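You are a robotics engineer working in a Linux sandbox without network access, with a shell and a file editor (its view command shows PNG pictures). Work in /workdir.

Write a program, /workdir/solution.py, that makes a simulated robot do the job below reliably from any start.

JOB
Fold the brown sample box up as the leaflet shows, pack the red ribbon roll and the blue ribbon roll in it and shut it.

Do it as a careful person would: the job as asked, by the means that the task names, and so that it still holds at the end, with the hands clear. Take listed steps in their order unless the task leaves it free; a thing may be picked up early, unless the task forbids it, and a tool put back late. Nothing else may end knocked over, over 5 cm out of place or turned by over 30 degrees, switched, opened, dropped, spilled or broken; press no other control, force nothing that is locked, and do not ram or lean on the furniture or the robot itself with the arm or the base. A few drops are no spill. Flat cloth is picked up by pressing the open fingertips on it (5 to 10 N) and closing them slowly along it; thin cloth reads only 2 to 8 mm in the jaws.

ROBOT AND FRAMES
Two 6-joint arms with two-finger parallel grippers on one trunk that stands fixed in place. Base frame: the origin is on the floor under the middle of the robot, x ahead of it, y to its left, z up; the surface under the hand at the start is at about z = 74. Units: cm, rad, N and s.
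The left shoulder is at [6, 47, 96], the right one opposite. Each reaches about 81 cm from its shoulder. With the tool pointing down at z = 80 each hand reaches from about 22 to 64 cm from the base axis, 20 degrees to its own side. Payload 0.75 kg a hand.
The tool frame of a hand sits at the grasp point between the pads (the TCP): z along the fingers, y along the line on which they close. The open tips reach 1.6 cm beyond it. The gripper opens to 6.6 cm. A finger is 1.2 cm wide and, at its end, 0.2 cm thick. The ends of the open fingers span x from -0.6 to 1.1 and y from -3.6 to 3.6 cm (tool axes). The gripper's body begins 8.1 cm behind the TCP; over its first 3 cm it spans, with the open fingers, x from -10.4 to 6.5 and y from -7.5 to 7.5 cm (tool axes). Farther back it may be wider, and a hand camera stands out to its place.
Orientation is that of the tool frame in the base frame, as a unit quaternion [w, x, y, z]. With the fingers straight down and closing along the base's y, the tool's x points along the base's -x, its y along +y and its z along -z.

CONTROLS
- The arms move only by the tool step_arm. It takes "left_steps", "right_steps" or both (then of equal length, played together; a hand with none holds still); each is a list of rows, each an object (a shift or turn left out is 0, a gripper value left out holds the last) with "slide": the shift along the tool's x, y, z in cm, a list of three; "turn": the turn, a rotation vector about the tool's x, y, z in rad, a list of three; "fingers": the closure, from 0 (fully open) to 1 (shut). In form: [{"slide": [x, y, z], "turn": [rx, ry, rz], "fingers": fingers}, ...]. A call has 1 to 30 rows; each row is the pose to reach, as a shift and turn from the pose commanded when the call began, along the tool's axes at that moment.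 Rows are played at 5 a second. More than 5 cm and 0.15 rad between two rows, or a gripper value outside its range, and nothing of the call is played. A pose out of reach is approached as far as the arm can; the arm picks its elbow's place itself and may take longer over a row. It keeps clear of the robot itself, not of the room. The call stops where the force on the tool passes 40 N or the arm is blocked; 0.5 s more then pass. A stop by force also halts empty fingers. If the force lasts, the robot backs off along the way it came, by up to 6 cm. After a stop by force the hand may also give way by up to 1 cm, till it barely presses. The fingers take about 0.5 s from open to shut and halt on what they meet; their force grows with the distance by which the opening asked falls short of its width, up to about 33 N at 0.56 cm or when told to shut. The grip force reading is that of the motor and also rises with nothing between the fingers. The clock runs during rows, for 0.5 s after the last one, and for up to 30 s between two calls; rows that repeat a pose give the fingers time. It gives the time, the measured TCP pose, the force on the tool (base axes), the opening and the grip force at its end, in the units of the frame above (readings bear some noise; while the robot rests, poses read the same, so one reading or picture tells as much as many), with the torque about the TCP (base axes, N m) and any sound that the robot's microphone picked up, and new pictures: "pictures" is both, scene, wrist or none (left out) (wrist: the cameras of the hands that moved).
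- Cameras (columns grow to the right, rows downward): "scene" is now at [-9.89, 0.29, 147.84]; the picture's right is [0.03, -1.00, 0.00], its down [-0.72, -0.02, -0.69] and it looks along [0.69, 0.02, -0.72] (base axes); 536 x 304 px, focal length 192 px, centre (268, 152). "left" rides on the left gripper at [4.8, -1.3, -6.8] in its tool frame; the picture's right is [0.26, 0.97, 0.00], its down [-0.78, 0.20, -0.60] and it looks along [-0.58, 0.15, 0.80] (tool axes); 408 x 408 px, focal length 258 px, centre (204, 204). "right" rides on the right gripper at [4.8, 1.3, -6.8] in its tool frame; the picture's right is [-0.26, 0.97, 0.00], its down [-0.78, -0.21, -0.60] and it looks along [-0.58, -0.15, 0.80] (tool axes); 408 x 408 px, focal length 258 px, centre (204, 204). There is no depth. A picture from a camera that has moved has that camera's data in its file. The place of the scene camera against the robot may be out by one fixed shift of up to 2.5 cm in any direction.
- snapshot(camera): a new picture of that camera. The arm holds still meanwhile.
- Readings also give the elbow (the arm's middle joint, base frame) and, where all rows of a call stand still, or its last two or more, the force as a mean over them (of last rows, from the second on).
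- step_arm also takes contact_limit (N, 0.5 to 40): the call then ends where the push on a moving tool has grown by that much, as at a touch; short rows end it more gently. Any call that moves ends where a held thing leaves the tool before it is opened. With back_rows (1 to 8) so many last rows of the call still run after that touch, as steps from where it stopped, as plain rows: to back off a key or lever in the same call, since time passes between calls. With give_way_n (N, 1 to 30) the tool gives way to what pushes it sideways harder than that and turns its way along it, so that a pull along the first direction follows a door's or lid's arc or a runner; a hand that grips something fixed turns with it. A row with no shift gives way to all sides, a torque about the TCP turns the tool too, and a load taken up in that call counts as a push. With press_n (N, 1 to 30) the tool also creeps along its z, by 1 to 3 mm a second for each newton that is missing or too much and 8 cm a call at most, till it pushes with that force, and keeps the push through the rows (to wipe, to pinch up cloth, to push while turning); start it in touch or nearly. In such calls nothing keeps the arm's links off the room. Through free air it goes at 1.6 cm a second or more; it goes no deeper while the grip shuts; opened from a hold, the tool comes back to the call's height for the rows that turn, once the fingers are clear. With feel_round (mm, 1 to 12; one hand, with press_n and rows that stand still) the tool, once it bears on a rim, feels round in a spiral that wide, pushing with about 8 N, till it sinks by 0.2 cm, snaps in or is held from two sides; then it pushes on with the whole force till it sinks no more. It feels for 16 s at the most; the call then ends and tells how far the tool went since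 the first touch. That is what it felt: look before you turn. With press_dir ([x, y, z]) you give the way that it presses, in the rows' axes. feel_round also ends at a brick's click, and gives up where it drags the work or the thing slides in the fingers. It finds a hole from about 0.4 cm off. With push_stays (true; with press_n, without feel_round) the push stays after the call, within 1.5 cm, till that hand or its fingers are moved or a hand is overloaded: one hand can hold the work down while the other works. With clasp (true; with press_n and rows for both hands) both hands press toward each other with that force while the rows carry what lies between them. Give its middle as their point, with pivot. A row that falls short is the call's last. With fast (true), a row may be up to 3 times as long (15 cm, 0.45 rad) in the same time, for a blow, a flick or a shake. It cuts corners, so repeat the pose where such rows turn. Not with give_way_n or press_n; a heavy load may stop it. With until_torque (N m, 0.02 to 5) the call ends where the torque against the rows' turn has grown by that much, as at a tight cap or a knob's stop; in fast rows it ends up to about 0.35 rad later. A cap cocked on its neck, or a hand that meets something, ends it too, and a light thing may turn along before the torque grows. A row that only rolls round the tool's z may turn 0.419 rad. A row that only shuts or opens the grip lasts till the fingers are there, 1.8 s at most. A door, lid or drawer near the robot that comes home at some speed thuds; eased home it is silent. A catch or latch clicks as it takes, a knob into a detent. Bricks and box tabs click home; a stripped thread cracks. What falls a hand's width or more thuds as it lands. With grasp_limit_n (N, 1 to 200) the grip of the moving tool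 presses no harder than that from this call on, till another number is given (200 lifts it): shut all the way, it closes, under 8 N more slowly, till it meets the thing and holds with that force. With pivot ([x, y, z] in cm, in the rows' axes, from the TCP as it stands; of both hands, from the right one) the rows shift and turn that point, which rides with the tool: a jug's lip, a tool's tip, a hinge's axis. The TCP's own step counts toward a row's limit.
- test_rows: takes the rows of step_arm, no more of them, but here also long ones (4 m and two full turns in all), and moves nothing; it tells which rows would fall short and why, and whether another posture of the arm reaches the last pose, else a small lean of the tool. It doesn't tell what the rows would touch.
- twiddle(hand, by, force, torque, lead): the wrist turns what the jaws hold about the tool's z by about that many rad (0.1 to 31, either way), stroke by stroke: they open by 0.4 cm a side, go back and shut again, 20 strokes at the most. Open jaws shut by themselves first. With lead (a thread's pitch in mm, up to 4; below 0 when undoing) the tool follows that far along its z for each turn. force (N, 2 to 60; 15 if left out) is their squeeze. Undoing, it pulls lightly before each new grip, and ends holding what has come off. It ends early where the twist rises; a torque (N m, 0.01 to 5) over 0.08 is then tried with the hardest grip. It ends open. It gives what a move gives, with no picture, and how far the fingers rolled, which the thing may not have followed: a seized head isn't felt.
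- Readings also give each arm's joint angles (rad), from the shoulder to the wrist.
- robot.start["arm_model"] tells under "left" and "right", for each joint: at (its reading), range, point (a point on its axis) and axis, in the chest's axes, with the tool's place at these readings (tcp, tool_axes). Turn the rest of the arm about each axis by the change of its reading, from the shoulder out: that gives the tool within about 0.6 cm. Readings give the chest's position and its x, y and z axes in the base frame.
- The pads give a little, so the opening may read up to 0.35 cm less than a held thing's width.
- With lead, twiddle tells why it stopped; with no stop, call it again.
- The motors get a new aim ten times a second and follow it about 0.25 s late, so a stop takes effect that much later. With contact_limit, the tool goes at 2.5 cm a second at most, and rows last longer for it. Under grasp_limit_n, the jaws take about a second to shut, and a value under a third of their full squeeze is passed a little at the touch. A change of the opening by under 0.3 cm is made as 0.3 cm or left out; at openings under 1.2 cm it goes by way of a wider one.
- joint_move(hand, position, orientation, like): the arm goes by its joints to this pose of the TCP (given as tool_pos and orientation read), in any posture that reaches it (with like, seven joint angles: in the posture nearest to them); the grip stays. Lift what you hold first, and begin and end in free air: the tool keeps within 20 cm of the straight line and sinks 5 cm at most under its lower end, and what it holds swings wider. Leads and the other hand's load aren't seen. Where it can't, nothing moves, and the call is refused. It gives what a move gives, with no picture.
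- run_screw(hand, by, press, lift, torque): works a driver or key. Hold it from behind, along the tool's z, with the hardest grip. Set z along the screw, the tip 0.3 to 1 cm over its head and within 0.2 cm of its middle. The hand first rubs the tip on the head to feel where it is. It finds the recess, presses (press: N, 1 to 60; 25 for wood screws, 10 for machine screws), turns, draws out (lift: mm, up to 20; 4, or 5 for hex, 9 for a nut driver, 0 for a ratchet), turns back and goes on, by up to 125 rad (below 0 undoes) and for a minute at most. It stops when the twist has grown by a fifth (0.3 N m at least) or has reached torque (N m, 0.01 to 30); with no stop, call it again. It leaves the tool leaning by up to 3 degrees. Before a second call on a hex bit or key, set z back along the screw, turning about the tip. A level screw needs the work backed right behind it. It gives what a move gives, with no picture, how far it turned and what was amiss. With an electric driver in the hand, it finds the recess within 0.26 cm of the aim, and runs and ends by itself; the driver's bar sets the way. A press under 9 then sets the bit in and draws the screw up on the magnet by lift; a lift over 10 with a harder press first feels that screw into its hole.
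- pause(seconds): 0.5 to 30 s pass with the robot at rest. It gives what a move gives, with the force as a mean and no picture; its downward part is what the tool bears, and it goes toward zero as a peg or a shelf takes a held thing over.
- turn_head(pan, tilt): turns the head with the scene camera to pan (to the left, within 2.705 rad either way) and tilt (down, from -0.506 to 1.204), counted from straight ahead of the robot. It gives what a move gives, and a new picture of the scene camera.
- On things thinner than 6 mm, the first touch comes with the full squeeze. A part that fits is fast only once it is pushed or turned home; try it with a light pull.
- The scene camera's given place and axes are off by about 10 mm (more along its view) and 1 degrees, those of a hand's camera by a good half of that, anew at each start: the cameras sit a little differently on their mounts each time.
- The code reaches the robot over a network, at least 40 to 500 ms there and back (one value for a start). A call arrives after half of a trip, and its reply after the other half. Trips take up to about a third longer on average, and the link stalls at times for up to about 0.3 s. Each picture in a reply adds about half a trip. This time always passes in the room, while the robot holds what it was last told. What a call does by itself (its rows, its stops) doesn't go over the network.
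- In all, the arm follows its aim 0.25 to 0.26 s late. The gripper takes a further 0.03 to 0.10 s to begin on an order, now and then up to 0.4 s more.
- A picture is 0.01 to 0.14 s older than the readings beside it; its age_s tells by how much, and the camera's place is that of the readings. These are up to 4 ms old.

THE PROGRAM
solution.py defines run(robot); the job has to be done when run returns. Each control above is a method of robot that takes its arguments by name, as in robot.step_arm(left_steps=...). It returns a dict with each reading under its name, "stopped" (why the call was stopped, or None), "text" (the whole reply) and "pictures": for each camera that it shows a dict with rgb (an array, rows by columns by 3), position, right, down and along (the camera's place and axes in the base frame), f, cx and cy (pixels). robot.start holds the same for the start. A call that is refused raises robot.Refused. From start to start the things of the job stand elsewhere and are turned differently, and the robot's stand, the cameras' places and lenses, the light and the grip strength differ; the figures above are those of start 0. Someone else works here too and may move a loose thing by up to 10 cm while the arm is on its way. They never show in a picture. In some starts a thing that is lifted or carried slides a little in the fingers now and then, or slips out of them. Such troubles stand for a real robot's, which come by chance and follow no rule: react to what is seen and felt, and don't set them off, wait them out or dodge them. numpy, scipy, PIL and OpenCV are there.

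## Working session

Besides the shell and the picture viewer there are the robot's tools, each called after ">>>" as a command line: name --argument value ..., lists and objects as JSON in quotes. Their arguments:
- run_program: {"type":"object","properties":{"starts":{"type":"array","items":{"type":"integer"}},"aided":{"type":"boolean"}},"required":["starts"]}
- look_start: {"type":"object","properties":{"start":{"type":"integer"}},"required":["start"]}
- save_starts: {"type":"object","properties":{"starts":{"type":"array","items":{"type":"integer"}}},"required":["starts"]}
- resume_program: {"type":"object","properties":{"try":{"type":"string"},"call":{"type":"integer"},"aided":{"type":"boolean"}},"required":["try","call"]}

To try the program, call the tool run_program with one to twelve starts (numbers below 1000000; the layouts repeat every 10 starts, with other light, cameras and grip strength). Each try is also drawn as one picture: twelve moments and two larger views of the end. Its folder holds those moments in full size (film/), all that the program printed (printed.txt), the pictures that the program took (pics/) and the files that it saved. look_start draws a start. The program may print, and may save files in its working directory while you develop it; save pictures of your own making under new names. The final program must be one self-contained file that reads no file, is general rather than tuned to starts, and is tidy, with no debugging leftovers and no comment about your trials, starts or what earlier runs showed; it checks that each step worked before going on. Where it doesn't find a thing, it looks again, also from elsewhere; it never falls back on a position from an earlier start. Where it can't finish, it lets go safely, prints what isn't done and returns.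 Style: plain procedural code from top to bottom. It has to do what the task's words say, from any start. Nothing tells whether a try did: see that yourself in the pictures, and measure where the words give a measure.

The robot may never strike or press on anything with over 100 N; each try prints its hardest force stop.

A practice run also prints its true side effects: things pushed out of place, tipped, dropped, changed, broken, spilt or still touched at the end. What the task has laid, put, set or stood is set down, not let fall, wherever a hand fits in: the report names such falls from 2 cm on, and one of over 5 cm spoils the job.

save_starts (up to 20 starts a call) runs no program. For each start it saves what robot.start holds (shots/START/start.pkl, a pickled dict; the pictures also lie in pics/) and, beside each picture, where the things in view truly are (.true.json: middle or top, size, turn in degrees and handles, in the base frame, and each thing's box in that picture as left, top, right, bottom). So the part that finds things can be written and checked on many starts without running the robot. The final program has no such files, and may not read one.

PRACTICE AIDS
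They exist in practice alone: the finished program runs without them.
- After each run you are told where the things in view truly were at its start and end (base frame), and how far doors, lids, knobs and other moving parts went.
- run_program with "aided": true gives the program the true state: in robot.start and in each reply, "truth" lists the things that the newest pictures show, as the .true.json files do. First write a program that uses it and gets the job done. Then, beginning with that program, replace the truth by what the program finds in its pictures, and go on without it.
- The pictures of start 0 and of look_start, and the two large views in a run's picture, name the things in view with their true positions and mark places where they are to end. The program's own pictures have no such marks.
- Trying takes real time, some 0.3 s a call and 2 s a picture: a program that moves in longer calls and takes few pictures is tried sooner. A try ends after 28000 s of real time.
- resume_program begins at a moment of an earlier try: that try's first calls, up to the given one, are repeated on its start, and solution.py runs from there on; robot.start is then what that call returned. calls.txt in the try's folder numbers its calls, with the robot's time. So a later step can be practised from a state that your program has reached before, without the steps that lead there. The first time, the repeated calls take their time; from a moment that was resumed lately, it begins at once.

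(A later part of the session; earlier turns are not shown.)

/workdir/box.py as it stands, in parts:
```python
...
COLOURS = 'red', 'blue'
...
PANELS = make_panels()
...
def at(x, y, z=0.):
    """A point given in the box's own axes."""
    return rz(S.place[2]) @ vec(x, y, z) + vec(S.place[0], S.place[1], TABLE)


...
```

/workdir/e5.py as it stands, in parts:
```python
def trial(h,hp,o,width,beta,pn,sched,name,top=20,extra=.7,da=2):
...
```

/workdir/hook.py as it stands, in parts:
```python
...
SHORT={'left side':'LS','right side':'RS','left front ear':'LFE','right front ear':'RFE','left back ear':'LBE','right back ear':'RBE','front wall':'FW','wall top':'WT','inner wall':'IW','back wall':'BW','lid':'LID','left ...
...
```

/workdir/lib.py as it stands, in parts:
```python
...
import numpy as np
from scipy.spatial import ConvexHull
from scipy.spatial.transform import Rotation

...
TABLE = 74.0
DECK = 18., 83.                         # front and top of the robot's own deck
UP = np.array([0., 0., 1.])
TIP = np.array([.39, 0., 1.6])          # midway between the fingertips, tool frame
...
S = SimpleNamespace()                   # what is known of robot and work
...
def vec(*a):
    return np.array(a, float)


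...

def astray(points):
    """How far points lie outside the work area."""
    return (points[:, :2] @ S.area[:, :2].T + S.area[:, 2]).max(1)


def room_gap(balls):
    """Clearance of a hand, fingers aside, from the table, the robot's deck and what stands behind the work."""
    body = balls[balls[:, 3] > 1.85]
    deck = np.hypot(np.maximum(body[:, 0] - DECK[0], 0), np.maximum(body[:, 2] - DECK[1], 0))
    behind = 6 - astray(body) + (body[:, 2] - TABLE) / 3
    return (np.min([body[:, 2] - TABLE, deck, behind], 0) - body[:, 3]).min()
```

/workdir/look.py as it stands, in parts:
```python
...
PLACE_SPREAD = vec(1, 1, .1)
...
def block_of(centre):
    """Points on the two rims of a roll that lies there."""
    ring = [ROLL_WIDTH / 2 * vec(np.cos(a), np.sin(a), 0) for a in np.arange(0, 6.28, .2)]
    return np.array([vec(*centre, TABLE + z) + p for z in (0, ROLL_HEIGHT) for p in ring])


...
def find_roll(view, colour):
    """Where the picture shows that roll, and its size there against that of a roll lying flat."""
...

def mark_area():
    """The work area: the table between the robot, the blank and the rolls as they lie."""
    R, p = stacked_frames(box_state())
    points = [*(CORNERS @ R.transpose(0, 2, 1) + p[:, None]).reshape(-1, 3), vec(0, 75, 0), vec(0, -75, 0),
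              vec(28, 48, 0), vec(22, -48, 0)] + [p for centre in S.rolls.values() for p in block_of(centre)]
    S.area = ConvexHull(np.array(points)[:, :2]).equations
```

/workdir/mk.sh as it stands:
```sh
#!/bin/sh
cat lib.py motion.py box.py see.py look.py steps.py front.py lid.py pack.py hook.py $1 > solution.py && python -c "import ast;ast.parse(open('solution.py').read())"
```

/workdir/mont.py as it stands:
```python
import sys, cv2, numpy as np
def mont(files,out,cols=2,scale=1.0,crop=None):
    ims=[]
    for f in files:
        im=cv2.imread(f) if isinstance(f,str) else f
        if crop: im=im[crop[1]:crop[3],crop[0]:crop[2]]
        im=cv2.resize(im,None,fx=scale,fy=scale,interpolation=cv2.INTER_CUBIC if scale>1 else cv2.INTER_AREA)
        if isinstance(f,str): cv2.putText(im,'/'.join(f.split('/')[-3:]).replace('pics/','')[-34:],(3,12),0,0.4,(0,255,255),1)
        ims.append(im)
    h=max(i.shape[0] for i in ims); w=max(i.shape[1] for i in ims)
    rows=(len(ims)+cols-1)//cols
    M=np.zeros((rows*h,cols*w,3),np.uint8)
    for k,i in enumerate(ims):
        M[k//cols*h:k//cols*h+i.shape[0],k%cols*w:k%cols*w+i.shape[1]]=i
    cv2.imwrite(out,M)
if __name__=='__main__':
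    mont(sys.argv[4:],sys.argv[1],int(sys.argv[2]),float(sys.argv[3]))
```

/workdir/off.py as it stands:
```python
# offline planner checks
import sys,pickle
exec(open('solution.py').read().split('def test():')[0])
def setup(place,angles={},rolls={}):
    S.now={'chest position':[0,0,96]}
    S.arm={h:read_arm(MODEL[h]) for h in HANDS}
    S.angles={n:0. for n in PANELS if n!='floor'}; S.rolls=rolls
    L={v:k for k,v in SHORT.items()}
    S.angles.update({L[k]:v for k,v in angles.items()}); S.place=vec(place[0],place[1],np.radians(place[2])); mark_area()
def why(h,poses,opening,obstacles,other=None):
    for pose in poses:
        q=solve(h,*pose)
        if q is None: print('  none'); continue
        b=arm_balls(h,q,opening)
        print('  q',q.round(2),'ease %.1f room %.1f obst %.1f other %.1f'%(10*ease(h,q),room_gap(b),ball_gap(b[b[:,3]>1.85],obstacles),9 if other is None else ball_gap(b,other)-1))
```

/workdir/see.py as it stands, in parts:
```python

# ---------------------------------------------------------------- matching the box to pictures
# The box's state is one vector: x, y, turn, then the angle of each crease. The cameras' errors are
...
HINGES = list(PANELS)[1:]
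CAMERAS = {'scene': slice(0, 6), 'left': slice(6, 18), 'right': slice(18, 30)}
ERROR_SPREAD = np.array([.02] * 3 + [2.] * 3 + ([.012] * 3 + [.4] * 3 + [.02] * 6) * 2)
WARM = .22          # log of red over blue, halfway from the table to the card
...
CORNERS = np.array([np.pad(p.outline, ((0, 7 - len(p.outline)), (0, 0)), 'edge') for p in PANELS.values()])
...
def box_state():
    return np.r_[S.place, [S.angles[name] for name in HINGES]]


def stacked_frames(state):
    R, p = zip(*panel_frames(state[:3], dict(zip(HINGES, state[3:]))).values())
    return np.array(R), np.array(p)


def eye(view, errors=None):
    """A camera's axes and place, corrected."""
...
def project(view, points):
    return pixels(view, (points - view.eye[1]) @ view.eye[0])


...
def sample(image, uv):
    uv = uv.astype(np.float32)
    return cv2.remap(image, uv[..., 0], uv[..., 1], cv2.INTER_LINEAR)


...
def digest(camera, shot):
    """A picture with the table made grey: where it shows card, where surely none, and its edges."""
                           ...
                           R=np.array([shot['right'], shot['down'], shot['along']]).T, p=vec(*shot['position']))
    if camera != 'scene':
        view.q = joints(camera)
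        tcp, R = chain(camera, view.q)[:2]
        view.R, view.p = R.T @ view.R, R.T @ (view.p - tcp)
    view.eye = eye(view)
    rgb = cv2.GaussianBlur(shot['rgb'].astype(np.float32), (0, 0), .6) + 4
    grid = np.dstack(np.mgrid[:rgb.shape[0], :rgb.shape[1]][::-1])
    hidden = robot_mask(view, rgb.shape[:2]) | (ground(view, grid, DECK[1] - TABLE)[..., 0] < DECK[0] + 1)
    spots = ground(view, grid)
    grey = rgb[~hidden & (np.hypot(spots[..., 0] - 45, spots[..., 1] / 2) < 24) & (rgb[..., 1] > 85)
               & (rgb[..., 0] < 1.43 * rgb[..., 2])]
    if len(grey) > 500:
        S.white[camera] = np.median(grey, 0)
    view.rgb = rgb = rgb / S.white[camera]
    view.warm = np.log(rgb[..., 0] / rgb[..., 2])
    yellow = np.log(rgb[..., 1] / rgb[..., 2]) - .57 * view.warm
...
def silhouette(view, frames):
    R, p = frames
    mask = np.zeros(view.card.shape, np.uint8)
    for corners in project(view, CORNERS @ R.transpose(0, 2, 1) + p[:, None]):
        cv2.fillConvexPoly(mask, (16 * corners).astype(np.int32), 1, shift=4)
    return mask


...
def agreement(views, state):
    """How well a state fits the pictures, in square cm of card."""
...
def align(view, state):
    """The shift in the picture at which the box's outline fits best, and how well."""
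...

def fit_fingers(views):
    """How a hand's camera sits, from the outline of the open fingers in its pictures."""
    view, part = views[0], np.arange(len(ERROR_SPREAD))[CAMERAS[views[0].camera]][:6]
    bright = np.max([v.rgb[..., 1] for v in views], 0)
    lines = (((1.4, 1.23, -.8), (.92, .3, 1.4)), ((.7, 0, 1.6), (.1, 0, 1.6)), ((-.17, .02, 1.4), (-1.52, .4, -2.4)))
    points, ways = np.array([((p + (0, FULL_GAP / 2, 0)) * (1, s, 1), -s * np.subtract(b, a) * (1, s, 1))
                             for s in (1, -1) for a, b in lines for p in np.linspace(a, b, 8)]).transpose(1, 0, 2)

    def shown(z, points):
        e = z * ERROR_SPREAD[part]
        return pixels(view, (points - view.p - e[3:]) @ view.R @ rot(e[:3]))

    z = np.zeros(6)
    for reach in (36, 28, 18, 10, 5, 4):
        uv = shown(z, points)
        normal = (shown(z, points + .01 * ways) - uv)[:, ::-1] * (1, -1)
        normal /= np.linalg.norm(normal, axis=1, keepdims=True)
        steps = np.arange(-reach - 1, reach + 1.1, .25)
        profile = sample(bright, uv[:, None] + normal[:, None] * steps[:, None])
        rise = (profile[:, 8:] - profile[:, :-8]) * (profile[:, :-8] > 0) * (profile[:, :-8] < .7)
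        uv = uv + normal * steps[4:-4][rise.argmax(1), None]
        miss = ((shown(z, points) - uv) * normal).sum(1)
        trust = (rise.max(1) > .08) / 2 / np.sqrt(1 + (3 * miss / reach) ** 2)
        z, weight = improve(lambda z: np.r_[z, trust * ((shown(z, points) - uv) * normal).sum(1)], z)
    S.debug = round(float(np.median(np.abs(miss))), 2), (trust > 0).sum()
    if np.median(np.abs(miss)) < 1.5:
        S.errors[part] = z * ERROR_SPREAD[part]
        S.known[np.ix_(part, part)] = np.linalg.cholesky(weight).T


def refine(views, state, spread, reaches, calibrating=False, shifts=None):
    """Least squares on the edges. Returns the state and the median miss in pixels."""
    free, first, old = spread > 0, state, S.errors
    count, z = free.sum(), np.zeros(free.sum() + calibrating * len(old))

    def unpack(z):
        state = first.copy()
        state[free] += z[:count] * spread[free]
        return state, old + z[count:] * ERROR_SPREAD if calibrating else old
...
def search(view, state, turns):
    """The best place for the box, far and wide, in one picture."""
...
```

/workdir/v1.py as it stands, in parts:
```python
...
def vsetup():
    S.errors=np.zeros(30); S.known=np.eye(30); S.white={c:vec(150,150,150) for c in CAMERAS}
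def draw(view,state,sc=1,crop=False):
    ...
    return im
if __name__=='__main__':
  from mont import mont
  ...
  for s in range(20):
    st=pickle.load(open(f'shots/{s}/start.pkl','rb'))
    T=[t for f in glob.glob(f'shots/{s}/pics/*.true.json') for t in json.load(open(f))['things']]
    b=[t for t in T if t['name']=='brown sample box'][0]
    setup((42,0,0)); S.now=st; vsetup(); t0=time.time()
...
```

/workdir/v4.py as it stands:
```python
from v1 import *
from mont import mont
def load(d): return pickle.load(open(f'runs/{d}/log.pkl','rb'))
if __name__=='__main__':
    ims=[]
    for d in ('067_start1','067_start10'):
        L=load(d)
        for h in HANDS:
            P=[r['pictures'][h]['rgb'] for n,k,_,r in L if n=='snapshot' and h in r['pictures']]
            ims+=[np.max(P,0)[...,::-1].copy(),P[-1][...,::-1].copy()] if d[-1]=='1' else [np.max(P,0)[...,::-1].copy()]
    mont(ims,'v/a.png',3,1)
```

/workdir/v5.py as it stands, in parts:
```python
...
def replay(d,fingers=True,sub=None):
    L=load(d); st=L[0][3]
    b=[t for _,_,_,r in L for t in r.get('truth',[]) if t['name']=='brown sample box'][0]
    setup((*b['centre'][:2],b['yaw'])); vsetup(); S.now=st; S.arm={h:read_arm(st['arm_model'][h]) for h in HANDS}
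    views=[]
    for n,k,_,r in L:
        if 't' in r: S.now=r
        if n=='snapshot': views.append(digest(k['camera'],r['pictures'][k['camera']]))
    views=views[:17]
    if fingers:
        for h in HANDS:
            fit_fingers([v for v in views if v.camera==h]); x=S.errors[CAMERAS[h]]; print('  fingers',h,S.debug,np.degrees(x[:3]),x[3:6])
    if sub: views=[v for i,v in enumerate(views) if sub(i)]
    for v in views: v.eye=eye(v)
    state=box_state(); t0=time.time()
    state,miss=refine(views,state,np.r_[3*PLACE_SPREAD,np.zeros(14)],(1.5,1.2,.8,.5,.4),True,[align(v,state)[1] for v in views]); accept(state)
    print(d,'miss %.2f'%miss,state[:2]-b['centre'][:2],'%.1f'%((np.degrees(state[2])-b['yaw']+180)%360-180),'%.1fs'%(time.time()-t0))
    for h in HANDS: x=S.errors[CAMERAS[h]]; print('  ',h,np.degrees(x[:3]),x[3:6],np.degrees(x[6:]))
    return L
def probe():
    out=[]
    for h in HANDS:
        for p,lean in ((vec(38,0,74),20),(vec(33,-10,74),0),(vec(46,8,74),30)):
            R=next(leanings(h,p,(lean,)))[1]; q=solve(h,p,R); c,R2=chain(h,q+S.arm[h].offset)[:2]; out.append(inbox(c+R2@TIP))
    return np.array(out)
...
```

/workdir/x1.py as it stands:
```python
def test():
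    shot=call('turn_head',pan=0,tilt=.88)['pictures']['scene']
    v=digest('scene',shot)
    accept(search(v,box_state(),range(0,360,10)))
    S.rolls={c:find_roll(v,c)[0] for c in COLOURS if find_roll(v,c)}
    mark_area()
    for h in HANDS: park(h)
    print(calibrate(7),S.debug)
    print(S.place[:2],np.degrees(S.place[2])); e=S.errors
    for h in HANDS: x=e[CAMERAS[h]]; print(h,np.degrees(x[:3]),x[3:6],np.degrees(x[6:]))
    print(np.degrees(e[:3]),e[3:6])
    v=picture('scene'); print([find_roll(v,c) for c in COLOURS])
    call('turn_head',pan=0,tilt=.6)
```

```bash
cd /workdir && sed -i 's/(vec(46,8,74),30)/(vec(46,-6*MIRROR[h],74),30)/; s/(vec(33,-10,74),0)/(vec(33,-4*MIRROR[h],74),0)/' v5.py && python v5.py
```

```text
067_start1 miss 0.23 [0.2  0.56] 1.0 0.9s
   left [ 0.04  0.29 -0.58] [-0.44  0.67 -0.3 ] [-0.46  0.1  -0.51 -0.5   1.94  1.41]
   right [ 0.02 -0.22 -0.38] [-0.1  -0.14  0.59] [ 1.23  0.46 -0.79 -1.9  -0.94 -0.59]
  fingers left (0.12, np.int64(48)) [-0.29  0.18 -0.18] [-0.31  0.61 -0.28]
  fingers right (0.25, np.int64(48)) [-0.06 -0.18 -0.2 ] [-0.12 -0.14  0.67]
067_start1 miss 0.25 [0.27 0.58] 1.0 0.9s
   left [-0.1   0.1  -0.19] [-0.33  0.63 -0.3 ] [-0.53  0.17 -0.6  -0.52  1.97  1.77]
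   right [ 0.04 -0.35 -0.26] [-0.14 -0.11  0.66] [ 1.2   0.43 -0.81 -1.89 -0.94 -0.76]
[[-0.0, -0.0, 0.02], [-0.01, -0.01, 0.02], [-0.01, 0.01, 0.03], [-0.03, -0.02, -0.04], [-0.03, -0.02, -0.04], [-0.03, -0.02, -0.04]]
old [[0.05, 0.04, -0.07], [0.07, 0.06, -0.08], [0.06, -0.02, -0.06], [-0.11, 0.1, 0.24], [-0.15, 0.15, 0.27], [-0.13, -0.03, 0.23]]
067_start10 miss 0.23 [-0.12 -0.25] -0.4 0.9s
   left [-0.35  1.33 -0.95] [ 0.07  0.34 -0.18] [ 0.2   0.01 -0.36  0.5  -0.53  4.12]
   right [-0.15  0.6   0.22] [ 0.41  0.7  -0.95] [-0.6  -0.04 -0.32  0.07  2.16 -0.16]
  fingers left (0.0, np.int64(48)) [-0.36  0.28  0.29] [ 0.19  0.52 -0.16]
  fingers right (0.25, np.int64(48)) [-0.12  0.35  0.45] [ 0.46  0.7  -0.82]
067_start10 miss 0.24 [-0.03 -0.24] -0.4 1.0s
   left [-0.53  0.48  0.09] [ 0.2   0.47 -0.14] [ 0.13  0.13 -0.55  0.5  -0.45  5.33]
   right [-0.3   0.49  0.49] [ 0.48  0.69 -0.83] [-0.68 -0.19 -0.28  0.07  2.11 -0.57]
[[-0.01, -0.02, 0.03], [-0.01, -0.03, 0.02], [-0.01, -0.01, 0.03], [0.01, -0.02, -0.13], [-0.0, -0.02, -0.11], [0.01, -0.03, -0.13]]
067_start7 miss 0.23 [ 0.03 -0.23] -0.1 1.0s
   left [ 0.06  0.91 -0.34] [-0.3   0.44 -0.27] [ 0.11  0.04 -0.07  0.58 -0.75  2.04]
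   right [ 0.55 -0.6  -0.11] [ 0.02 -0.11 -0.4 ] [ 0.28  0.08  0.18 -1.91 -0.02  0.58]
  fingers left (0.12, np.int64(48)) [-0.35  0.31  0.16] [-0.31  0.55 -0.01]
  fingers right (0.25, np.int64(48)) [-0.08 -0.37 -0.27] [ 0.12 -0.21 -0.13]
067_start7 miss 0.28 [ 0.16 -0.28] -0.1 1.0s
   left [0.08 0.53 0.18] [-0.35  0.52 -0.1 ] [ 0.05  0.04 -0.17  0.57 -0.75  2.66]
   right [ 0.54 -0.28 -0.29] [ 0.06 -0.24 -0.24] [ 0.21 -0.09  0.28 -1.9  -0.05  0.84]
[[-0.03, 0.05, -0.06], [-0.03, 0.05, -0.05], [-0.02, 0.06, -0.06], [-0.05, 0.05, -0.12], [-0.05, 0.06, -0.11], [-0.06, 0.04, -0.12]]
```

```bash
cd /workdir && python - <<'E'
s=open('see.py').read()
a=s.index('def fit_fingers'); b=s.index('def refine(')
s=s[:a]+s[b:]
s=s.replace("([.012] * 3 + [.4] * 3 + [.02] * 6) * 2)","([.01] * 3 + [.4] * 3 + [.015] * 3 + [.03, .03, .05]) * 2)")
open('see.py','w').write(s)
E
./mk.sh x1.py
cat > v6.py <<'E'
from v1 import *
from mont import mont
ims=[]
for s in (0,1,12,13,4,15,16,17,18,9):
    st=pickle.load(open(f'shots/{s}/start.pkl','rb'))
    T=[t for f in glob.glob(f'shots/{s}/pics/*.true.json') for t in json.load(open(f))['things']]
    b=[t for t in T if t['name']=='brown sample box'][0]
    setup((*b['centre'][:2],b['yaw'])); S.now=st; vsetup()
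    v=digest('scene',st['pictures']['scene']); x=box_state()
    refine([v],x,np.r_[.001,.001,.0001,np.zeros(14)],(2,1,.5,.5),True,[align(v,x)[1]])
    k=3; xs,ys=np.mgrid[90:15:-1/k,55:-60:-1/k]
    uv=project(v,np.dstack([xs,ys,0*xs+74]))
    im=sample(st['pictures']['scene']['rgb'][...,::-1].copy(),uv)
    P=lambda p:(int((55-p[1])*k),int((90-p[0])*k))
    R,p=stacked_frames(np.r_[(40,0,np.pi) if s%10 not in (0,6) else (39,-8,np.pi),np.zeros(14)])
    for c in CORNERS@R.transpose(0,2,1)+p[:,None]: cv2.polylines(im,[np.array([P(q) for q in c])],True,(0,255,0),1)
    cv2.putText(im,str(s),(3,14),0,.5,(0,255,255),1); ims.append(im)
mont(ims,'v/a.png',4,1)
E
python v6.py; cat st2.txt | cut -c1-150 | head -60
```

```text
yaw 195
   8  0.5 -0.6 -0.6 -0.6  1.4 | -1.0 -0.2  1.5  0.6  1.4 | -0.9  0.5  1.5  0.7  1.2 | -1.0  0.4  1.5  0.6  1.1
   4  1.0 -1.0 -1.0 -1.0  1.3 |  0.3 -0.2  1.5  0.6  1.4 | -1.0 -0.1  1.5  0.8  1.4 | -1.0  0.0  1.5  0.6  1.4
   0  1.3 -1.0 -1.0 -1.0  1.3 |  0.9 -0.2  1.5  0.6  1.3 | -0.4  0.0  1.5  0.8  1.4 | -1.0 -0.4  1.5  0.2  1.4
  -4  1.2 -0.8 -0.8 -0.8  1.1 |  1.2 -0.2  1.5  0.6  1.3 |  0.7  0.1  1.5  0.9  1.4 | -1.0 -0.0  1.5  0.3  1.2
  -8  1.2 -1.0 -1.0 -1.0  0.5 |  1.3 -0.2  1.5  0.8  1.3 |  1.0 -0.0  1.5  0.0  1.2 | -0.4 -0.2  1.5 -0.0  0.5
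 -12  1.2 -1.0 -1.0 -1.0  1.1 |  1.3 -0.2  1.5 -0.1  0.5 |  1.0  0.4  1.3  0.2  0.4 |  0.6 -0.4  0.2 -1.0 -1.0
 -16  1.2 -0.8 -0.8 -0.8  0.4 |  1.3 -0.2  0.4 -1.0 -1.0 |  1.4  0.1  0.7 -1.0 -1.0 |  0.7 -0.9 -0.9 -0.9 -1.0
 -20  1.2 -1.0 -1.0 -1.0 -1.0 |  0.8 -0.2 -0.3 -1.0 -1.0 |  0.8 -0.4 -0.7 -1.0 -1.0 | -1.0 -1.0 -1.0 -1.0 -1.0
yaw 210
   8 -0.5 -1.0 -1.0 -1.0  1.0 | -0.6 -0.8 -0.8 -0.8  1.3 | -1.0 -0.3  1.5  0.6  1.2 | -1.0 -0.2  1.5  0.1  1.2
   4 -1.0 -1.0 -1.0 -1.0  0.4 | -1.0 -0.8 -0.8 -0.8  1.2 | -1.0 -0.3  1.5  0.8  1.0 | -1.0 -0.4  1.5  0.5  1.0
   0  0.0 -1.0 -1.0 -1.0 -0.2 | -1.0 -0.8 -0.8 -0.8  0.5 | -1.0 -0.3  1.4  0.6  0.3 | -1.0 -0.2  1.5  0.3  0.3
  -4  0.8 -1.0 -1.0 -1.0 -0.3 | -0.2 -0.8 -0.8 -0.8 -0.3 | -1.0 -0.2  1.4  0.3 -0.0 | -1.0 -0.3  1.5  0.1  0.7
  -8  1.2 -1.0 -1.0 -1.0 -0.3 |  0.4 -0.8 -0.8 -0.8  0.0 | -1.0 -0.3  1.4  0.1  0.6 | -1.0 -0.1  1.4 -0.1  0.5
 -12  1.4 -1.0 -1.0 -1.0  0.6 |  1.0 -0.8 -0.8 -0.8  0.4 |  0.1 -0.3  1.4 -1.0  0.5 | -1.0  0.0  0.3 -1.0 -1.0
 -16  1.4 -1.0 -1.0 -1.0  0.4 |  1.3 -0.8 -0.8 -0.8 -1.0 |  0.7 -0.3 -0.1 -1.0 -1.0 | -1.0 -0.2 -0.7 -1.0 -1.0
 -20  1.4 -0.3  0.0 -1.0 -1.0 |  0.8 -0.2 -0.1 -1.0 -1.0 |  0.8 -0.4 -0.4 -1.0 -1.0 | -1.0 -0.5 -0.2 -1.0 -1.0
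yaw 135
   8 -1.0 -1.0 -1.0 -1.0 -0.5 | -1.0 -1.0 -1.0 -1.0 -0.5 |  0.3 -1.0 -1.0 -1.0 -0.5 |  0.9 -1.0 -1.0 -1.0 -0.1
   4 -0.8 -1.0 -1.0 -1.0 -0.8 | -0.7 -1.0 -1.0 -1.0 -0.7 |  0.2 -1.0 -1.0 -1.0 -0.5 |  0.9 -1.0 -1.0 -1.0 -1.0
   0 -1.0 -1.0 -1.0 -1.0 -0.2 | -1.0 -1.0 -1.0 -1.0 -0.3 |  0.1 -1.0 -1.0 -1.0 -0.5 |  1.1 -1.0 -1.0 -1.0 -1.0
  -4 -1.0 -1.0 -1.0 -1.0 -0.2 | -1.0 -1.0 -1.0 -1.0 -1.0 |  0.0 -1.0 -1.0 -1.0 -1.0 |  0.5 -1.0 -1.0 -1.0 -1.0
  -8 -1.0 -1.0 -1.0 -1.0 -0.7 | -1.0 -1.0 -1.0 -1.0 -1.0 | -0.6 -1.0 -1.0 -1.0 -1.0 |  0.0 -1.0 -1.0 -1.0 -1.0
 -12 -1.0 -1.0 -1.0 -1.0 -1.0 | -1.0 -1.0 -1.0 -1.0 -1.0 | -0.2 -1.0 -1.0 -1.0 -1.0 | -0.2 -1.0 -1.0 -1.0 -1.0
 -16 -1.0 -0.6 -0.6 -0.6 -1.0 | -1.0 -1.0 -1.0 -1.0 -1.0 | -1.0 -1.0 -1.0 -1.0 -1.0 | -1.0 -1.0 -1.0 -1.0 -1.0
 -20 -1.0 -1.0 -1.0 -1.0 -1.0 | -1.0 -1.0 -1.0 -1.0 -1.0 | -1.0 -1.0 -1.0 -1.0 -1.0 | -1.0 -1.0 -1.0 -1.0 -1.0
```

View /workdir/v/a.png

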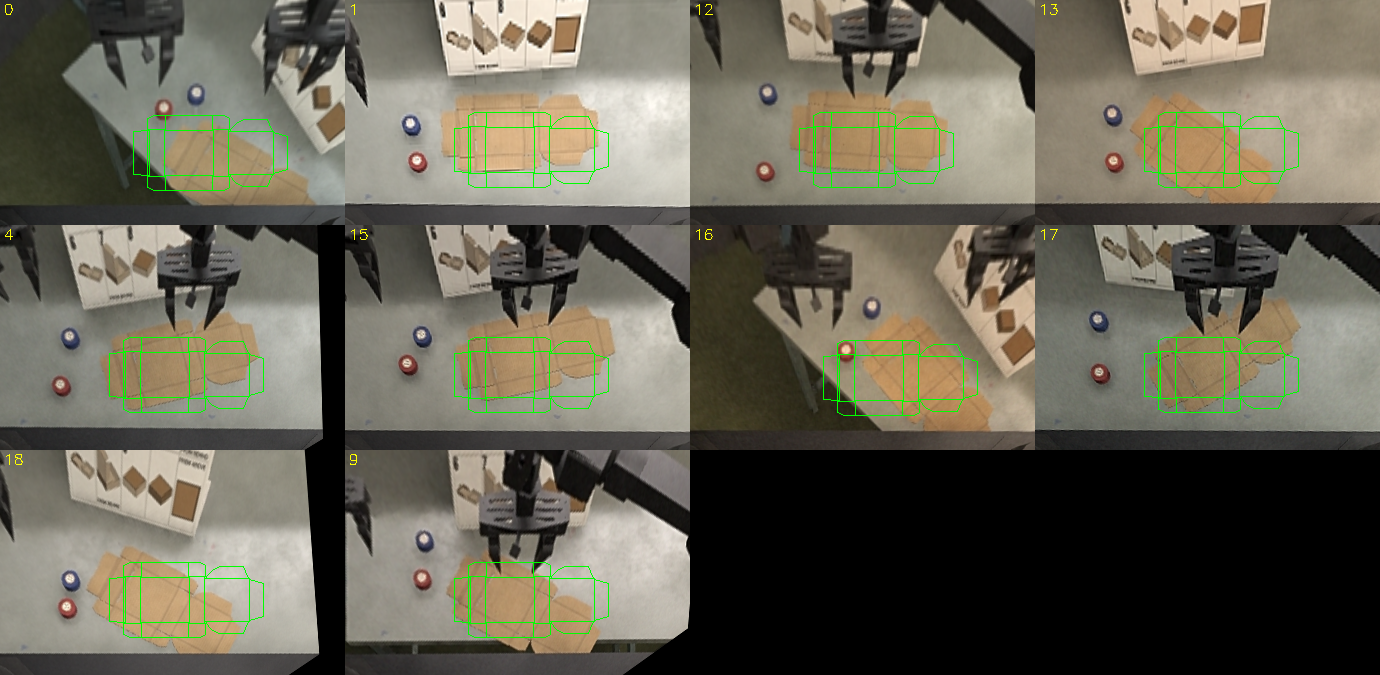

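```bash
cd /workdir
python - <<'E'
s=open('lib.py').read()
a=s.index('def astray'); b=s.index('def room_gap')
s=s[:a]+'''def mapped(chart, points):
    """A map of the table, one cell to the cm, read at these points."""
    cells = np.clip(np.round(np.atleast_2d(points)[:, :2]) + (0, CHART[1] // 2), 0, np.subtract(CHART, 1)).astype(int)
    return chart[cells[:, 0], cells[:, 1]]


'''+s[b:]
s=s.replace("behind = 6 - astray(body) + (body[:, 2] - TABLE) / 3","behind = mapped(S.elbow_room, body) + (body[:, 2] - TABLE) / 3")
s=s.replace("from scipy.spatial import ConvexHull\n","")
s=s.replace("UP = np.array([0., 0., 1.])","CHART = 90, 140                         # extent of the maps of the table\nUP = np.array([0., 0., 1.])")
open('lib.py','w').write(s)
s=open('look.py').read()
a=s.index('def mark_area')
s=s[:a]+'''def chart_table(views):
    """Map how far each spot is from the table's edge, and from things that are no part of the job."""
    x, y = np.mgrid[:CHART[0], :CHART[1]]
    spots = np.dstack([x, y - CHART[1] // 2, np.full(CHART, TABLE)])
    top, drop, busy = np.zeros((3, *CHART), np.uint8)

    def disc(size):
        return cv2.getStructuringElement(cv2.MORPH_ELLIPSE, (size, size))

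    for view in views:
        view.eye = eye(view)
        uv, job = project(view, spots), silhouette(view, stacked_frames(box_state()))
        for centre in S.rolls.values():
            cv2.fillConvexPoly(job, cv2.convexHull(project(view, block_of(centre)).astype(np.int32)), 1)
        seen = sample(1 - cv2.dilate(view.hidden.astype(np.float32), disc(7)), uv) > .9
        light = sample(view.rgb[..., 1], uv)
        top |= seen & (light > .5)
        drop |= seen & (light < .4)
        busy |= (seen & (sample(cv2.dilate(job, disc(9)), uv) == 0)
                 & (sample(view.edges[..., 0] + view.edges[..., 2], uv) > .035 ** 2))
    parts = cv2.connectedComponents(cv2.morphologyEx(top, cv2.MORPH_OPEN, disc(5)))[1]
    table = np.zeros(CHART, np.uint8)
    cv2.fillConvexPoly(table, cv2.convexHull(cv2.findNonZero(np.uint8(parts == mapped(parts, at(0, 0))))), 1)
    S.footing = cv2.distanceTransform(table, cv2.DIST_L2, 5) - cv2.distanceTransform(1 - table, cv2.DIST_L2, 5)
    count, parts, sizes, _ = cv2.connectedComponentsWithStats(
        cv2.morphologyEx(busy & (S.footing > 4), cv2.MORPH_CLOSE, disc(5)))
    free = np.ones(CHART, np.uint8)
    for k in np.flatnonzero(sizes[1:, cv2.CC_STAT_AREA] > 40) + 1:
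        cv2.fillConvexPoly(free, cv2.convexHull(cv2.findNonZero(np.uint8(parts == k))), 0)
    S.elbow_room = cv2.distanceTransform(free, cv2.DIST_L2, 5)


def coverage(views, state):
    """How much of the box's outline the pictures fill with card, and leave empty."""
    card = empty = area = 0
    for view in views:
        inside = view.card[silhouette(view, stacked_frames(state)) > 0]
        card, empty, area = np.add((card, empty, area), vec((inside > 0).sum(), (inside < 0).sum(), len(inside)) / view.scale ** 2)
    return card / (area + 1e-9), empty / (card + 1e-9)


def track(views, expected):
    """Fit the box to the pictures, starting from where it was and what should have happened to it."""
    before = box_state()
    hoped = np.r_[S.place, [expected.get(name, S.angles[name]) for name in HINGES]]
    loose = [k for k, name in enumerate(HINGES, 3) if name not in S.fixed]
    toll = np.where(before == hoped, .12, .04)[3:]

    def merit(state):
        return agreement(views, state) - toll @ np.minimum(np.abs(state - before), np.abs(state - hoped) + 2)[3:]

    def placed(state):
        return refine(views, state, np.r_[PLACE_SPREAD, 0 * state[3:]], (.9, .5))[0]

    def scan(state, keys, step):
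        trials = [state]
        for k in keys:
            low = -40 if 'ear' in HINGES[k - 3] else -8 * (state[k] > 8)
            angles = np.arange(low, 126, step)
            if len(keys) > 1:
                angles = angles[angles < max(before[k], hoped[k]) + 35]
            trials = [np.r_[trial[:k], angle, trial[k + 1:]] for trial in trials for angle in angles]
        return max([state] + trials, key=merit)

    seeds = [hoped, before] + [search(views[0], seed, range(-12, 13, 4)) for seed in (hoped, before)]
    state = max((placed(seed) for seed in seeds), key=merit)
    for k in loose:
        parent = PANELS[HINGES[k - 3]].parent
        if hoped[k] != before[k] and parent in expected:
            state = scan(state, (HINGES.index(parent) + 3, k), 9)
    for _ in range(2):
        first = state
        for k in loose:
            state = scan(state, (k,), 6)
        spread = np.r_[PLACE_SPREAD, [6. * (k in loose) for k in range(3, len(state))]]
        state = refine(views, state, spread, (.7, .45, .3))[0]
        if np.abs(state - first)[3:].max() < 10:
            break
    return state
'''
open('look.py','w').write(s)
s=open('see.py').read()
s=s.replace("    hidden = robot_mask","    view.hidden = hidden = robot_mask")
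open('see.py','w').write(s)
s=open('off.py').read()
s=s.replace("; mark_area()","; S.elbow_room=np.full(CHART,50.); S.footing=np.full(CHART,50.); S.fixed=set()")
open('off.py','w').write(s)
E
./mk.sh x1.py
cat > v6.py <<'E'
from v1 import *
from mont import mont
def survey_start(s):
    st=pickle.load(open(f'shots/{s}/start.pkl','rb'))
    T=[t for f in glob.glob(f'shots/{s}/pics/*.true.json') for t in json.load(open(f))['things']]
    b=[t for t in T if t['name']=='brown sample box'][0]
    setup((*b['centre'][:2],b['yaw'])); S.now=st; vsetup()
    v=digest('scene',st['pictures']['scene']); x=box_state()
    refine([v],x,np.r_[.001,.001,.0001,np.zeros(14)],(2,1,.5,.5),True,[align(v,x)[1]])
    S.rolls={c:find_roll(v,c)[0] for c in COLOURS}
    chart_table([v]); return v,st
if __name__=='__main__':
  ims=[]
  for s in range(20):
    v,st=survey_start(s)
    x,y=np.mgrid[:CHART[0],:CHART[1]]
    im=sample(st['pictures']['scene']['rgb'][...,::-1].copy(),project(v,np.dstack([x,y-70,0*x+74])))
    im[S.elbow_room==0,1]=255; im[S.footing<0,2]=200
    im=cv2.resize(im[::-1,::-1],None,fx=2,fy=2); cv2.putText(im,str(s),(3,14),0,.5,(0,255,255),1); ims.append(im)
  mont(ims,'v/a.png',5,1)
E
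python v6.py
```

```text
(no output)
```

View /workdir/v/a.png

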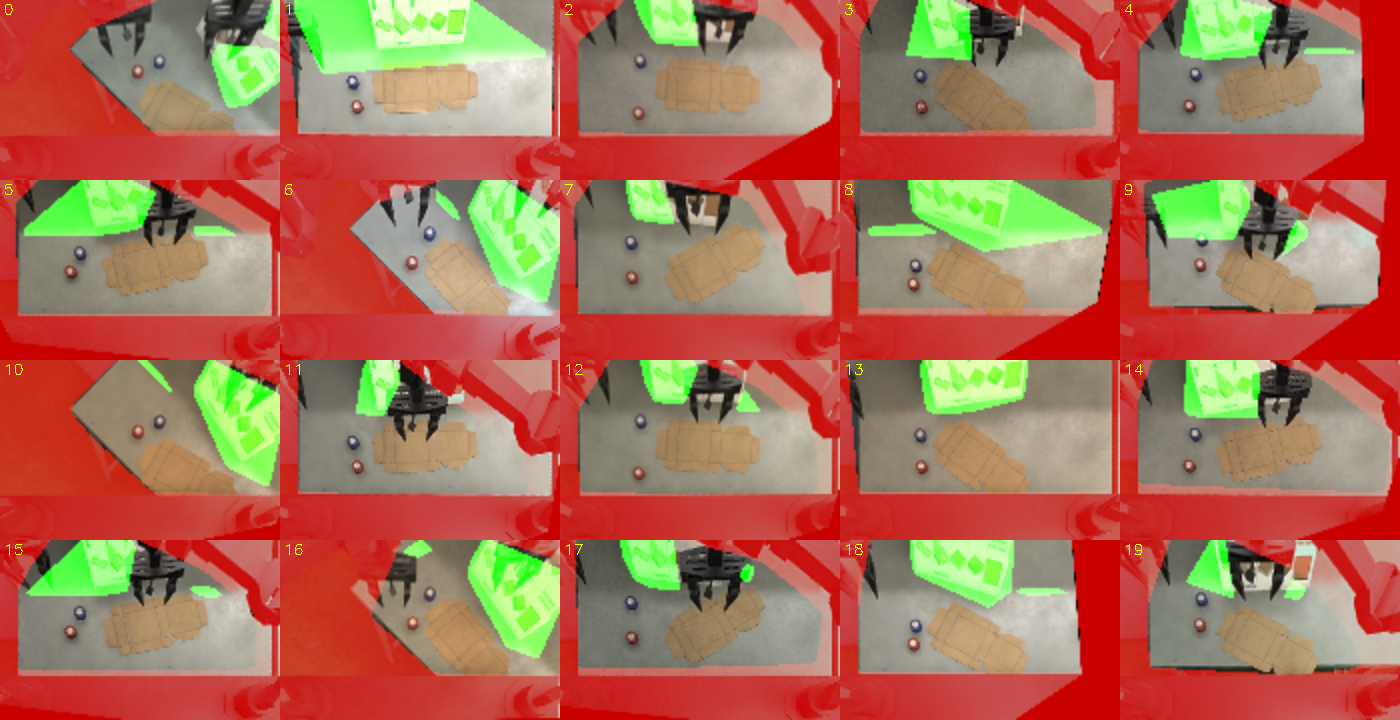

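```bash
cd /workdir && sed -i 's/> .035 \*\* 2))/> .06 ** 2))/' look.py && ./mk.sh x1.py && python v6.py && cp v/a.png v/b.png
sed -i '/if fingers:/,+2d' v5.py
cat > v7.py <<'E'
from v5 import *
replay('067_start1'); E0=S.errors.copy(); off=S.place-vec(45.9,3.9,np.radians(-178))
L2={v:k for k,v in SHORT.items()}
def groups(d):
    L=load(d); G=[]; cur=None
    for i,(n,k,_,r) in enumerate(L):
        if n=='snapshot':
            if cur is None: cur=[]; G.append((i,now,cur))
            cur.append(r)
        else:
            cur=None
            if 't' in r: now=r
    return G
rng=np.random.default_rng(0)
def test(d,init,fixed=(),only=None,cams=('scene','left','right'),show=False):
    ang={n:0. for n in HINGES}; ang.update({L2[k]:v for k,v in init.items()}); S.fixed={L2[k] for k in fixed}; ims=[]
    for i,now,rs in groups(d):
        T={t['name'].replace('brown sample box','').strip():t for r in rs for t in r.get('truth',[])}
        if '' not in T: continue
        old=dict(ang); ang.update({n:T[n]['now'] for n in SHORT if n in T})
        if only and i not in only: continue
        S.now=now; true=np.r_[T['']['centre'][:2],np.radians(T['']['yaw'])]+off
        views=[digest(c,r['pictures'][c]) for c in cams for r in rs if c in r['pictures']]
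        S.place=true+rng.normal(size=3)*(.7,.7,.04); S.angles=dict(old); t0=time.time()
        st=track(views,{n:ang[n]+rng.normal()*6 for n in HINGES if abs(ang[n]-old[n])>8})
        print(i,len(views),(st[:2]-true[:2]).round(1),'%.1f'%np.degrees(st[2]-true[2]),' '.join('%s=%.0f(%+.0f)'%(SHORT[n],ang[n],st[3+k]-ang[n]) for k,n in enumerate(HINGES) if abs(st[3+k]-ang[n])>4 ),np.round(coverage(views,st),2),'%.1fs'%(time.time()-t0))
        ims.append(draw(views[0],st,2,True))
    mont(ims[:16],'v/a.png',4,1)
if __name__=='__main__':
    test('047_start1',dict(LS=84,RS=89,RFE=-25,RBE=-25,IW=32,LFE=-9,LBE=-9),cams=('scene',))
E
python v7.py
```

```text
067_start1 miss 0.23 [0.19 0.56] 1.0 1.4s
   left [ 0.04  0.02 -0.2 ] [-0.43  0.7  -0.3 ] [-0.46  0.1  -0.51 -0.5   1.94  1.88]
   right [ 0.02 -0.32 -0.25] [-0.1  -0.13  0.58] [ 1.23  0.45 -0.78 -1.9  -0.95 -0.76]
1 1 [-0.4 -0.1] 0.0  [0.87 0.02] 0.9s
6 1 [-0.4 -0. ] -0.0 RBE=-3(+41) [0.59 0.05] 1.7s
9 1 [-0.3 -0.1] 0.0 RBE=20(+35) [0.62 0.04] 1.5s
12 1 [-0.4 -0.1] 0.0 RBE=44(+18) LBE=-9(+5) [0.66 0.03] 1.7s
15 1 [-0.4 -0.1] 0.0 RBE=66(+22) [0.7  0.03] 1.6s
18 1 [-0.3 -0.1] 0.1 RBE=91(-28) [0.72 0.02] 0.8s
21 1 [-0.3 -0.2] 0.1 RBE=115(-59) [0.73 0.02] 1.6s
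24 1 [-0.3 -0.1] 0.1 RBE=132(-65) [0.73 0.02] 1.5s
27 2 [-0.3 -0.1] 0.2 IW=32(-4) RBE=151(-99) [0.7  0.03] 2.8s
36 1 [-0.3 -0.1] 0.0  [0.82 0.02] 0.8s
48 1 [-0.3 -0.2] -0.0 RBE=83(-4) LBE=153(+8) [0.76 0.03] 0.8s
55 1 [-0.3 -0.1] -0.1  [0.86 0.02] 0.8s
68 1 [-0.2 -0. ] -0.9  [0.86 0.03] 0.8s
80 1 [-0.3 -0.1] -0.9 RFE=150(-98) [0.69 0.03] 1.5s
87 1 [-0.3 -0. ] -1.0 RFE=80(-4) RW=0(+4) [0.83 0.03] 0.8s
99 1 [-0.3 -0.1] -0.8 LFE=155(-6) [0.82 0.03] 0.8s
106 1 [-0.2 -0.1] -0.9 LFE=82(+5) [0.86 0.03] 0.7s
112 1 [-0.3 -0.1] -0.9  [0.62 0.05] 1.2s
117 1 [-0.3 -0.1] -0.9 RW=0(+4) [0.63 0.05] 0.8s
125 1 [-0.3  0. ] -0.7 RW=0(+4) [0.83 0.03] 0.9s
130 1 [-0.3  0. ] -0.8  [0.86 0.03] 0.9s
144 1 [-0.3 -0.1] -0.6 IW=47(-6) RW=0(+4) [0.85 0.03] 1.0s
148 1 [-0.3 -0.2] -0.5 LFE=82(+9) [0.85 0.03] 1.0s
151 1 [-0.3 -0.2] -0.6  [0.83 0.03] 1.0s
154 1 [-0.3 -0.2] -0.4 WT=0(+4) [0.82 0.03] 0.9s
159 1 [-0.3 -0.2] -0.4 IW=38(-8) RFE=81(+5) LFE=82(+10) [0.81 0.03] 1.7s
164 1 [-0.3 -0.2] -0.4  [0.8  0.03] 0.9s
169 1 [-0.3 -0.1] -0.5 IW=27(+5) [0.8  0.03] 1.3s
174 1 [-0.2 -0.2] -0.5  [0.8  0.03] 1.4s
177 1 [-0.2 -0.2] -0.3 FW=80(+5) WT=-11(+11) [0.81 0.03] 0.8s
180 1 [-0.3 -0.1] -0.6 WT=1(-8) IW=33(-9) RFE=87(-6) LFE=87(-4) [0.79 0.03] 0.7s
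187 1 [-0.3 -0.1] -0.6 RFE=81(+5) LFE=82(+4) [0.93 0.02] 0.6s
```

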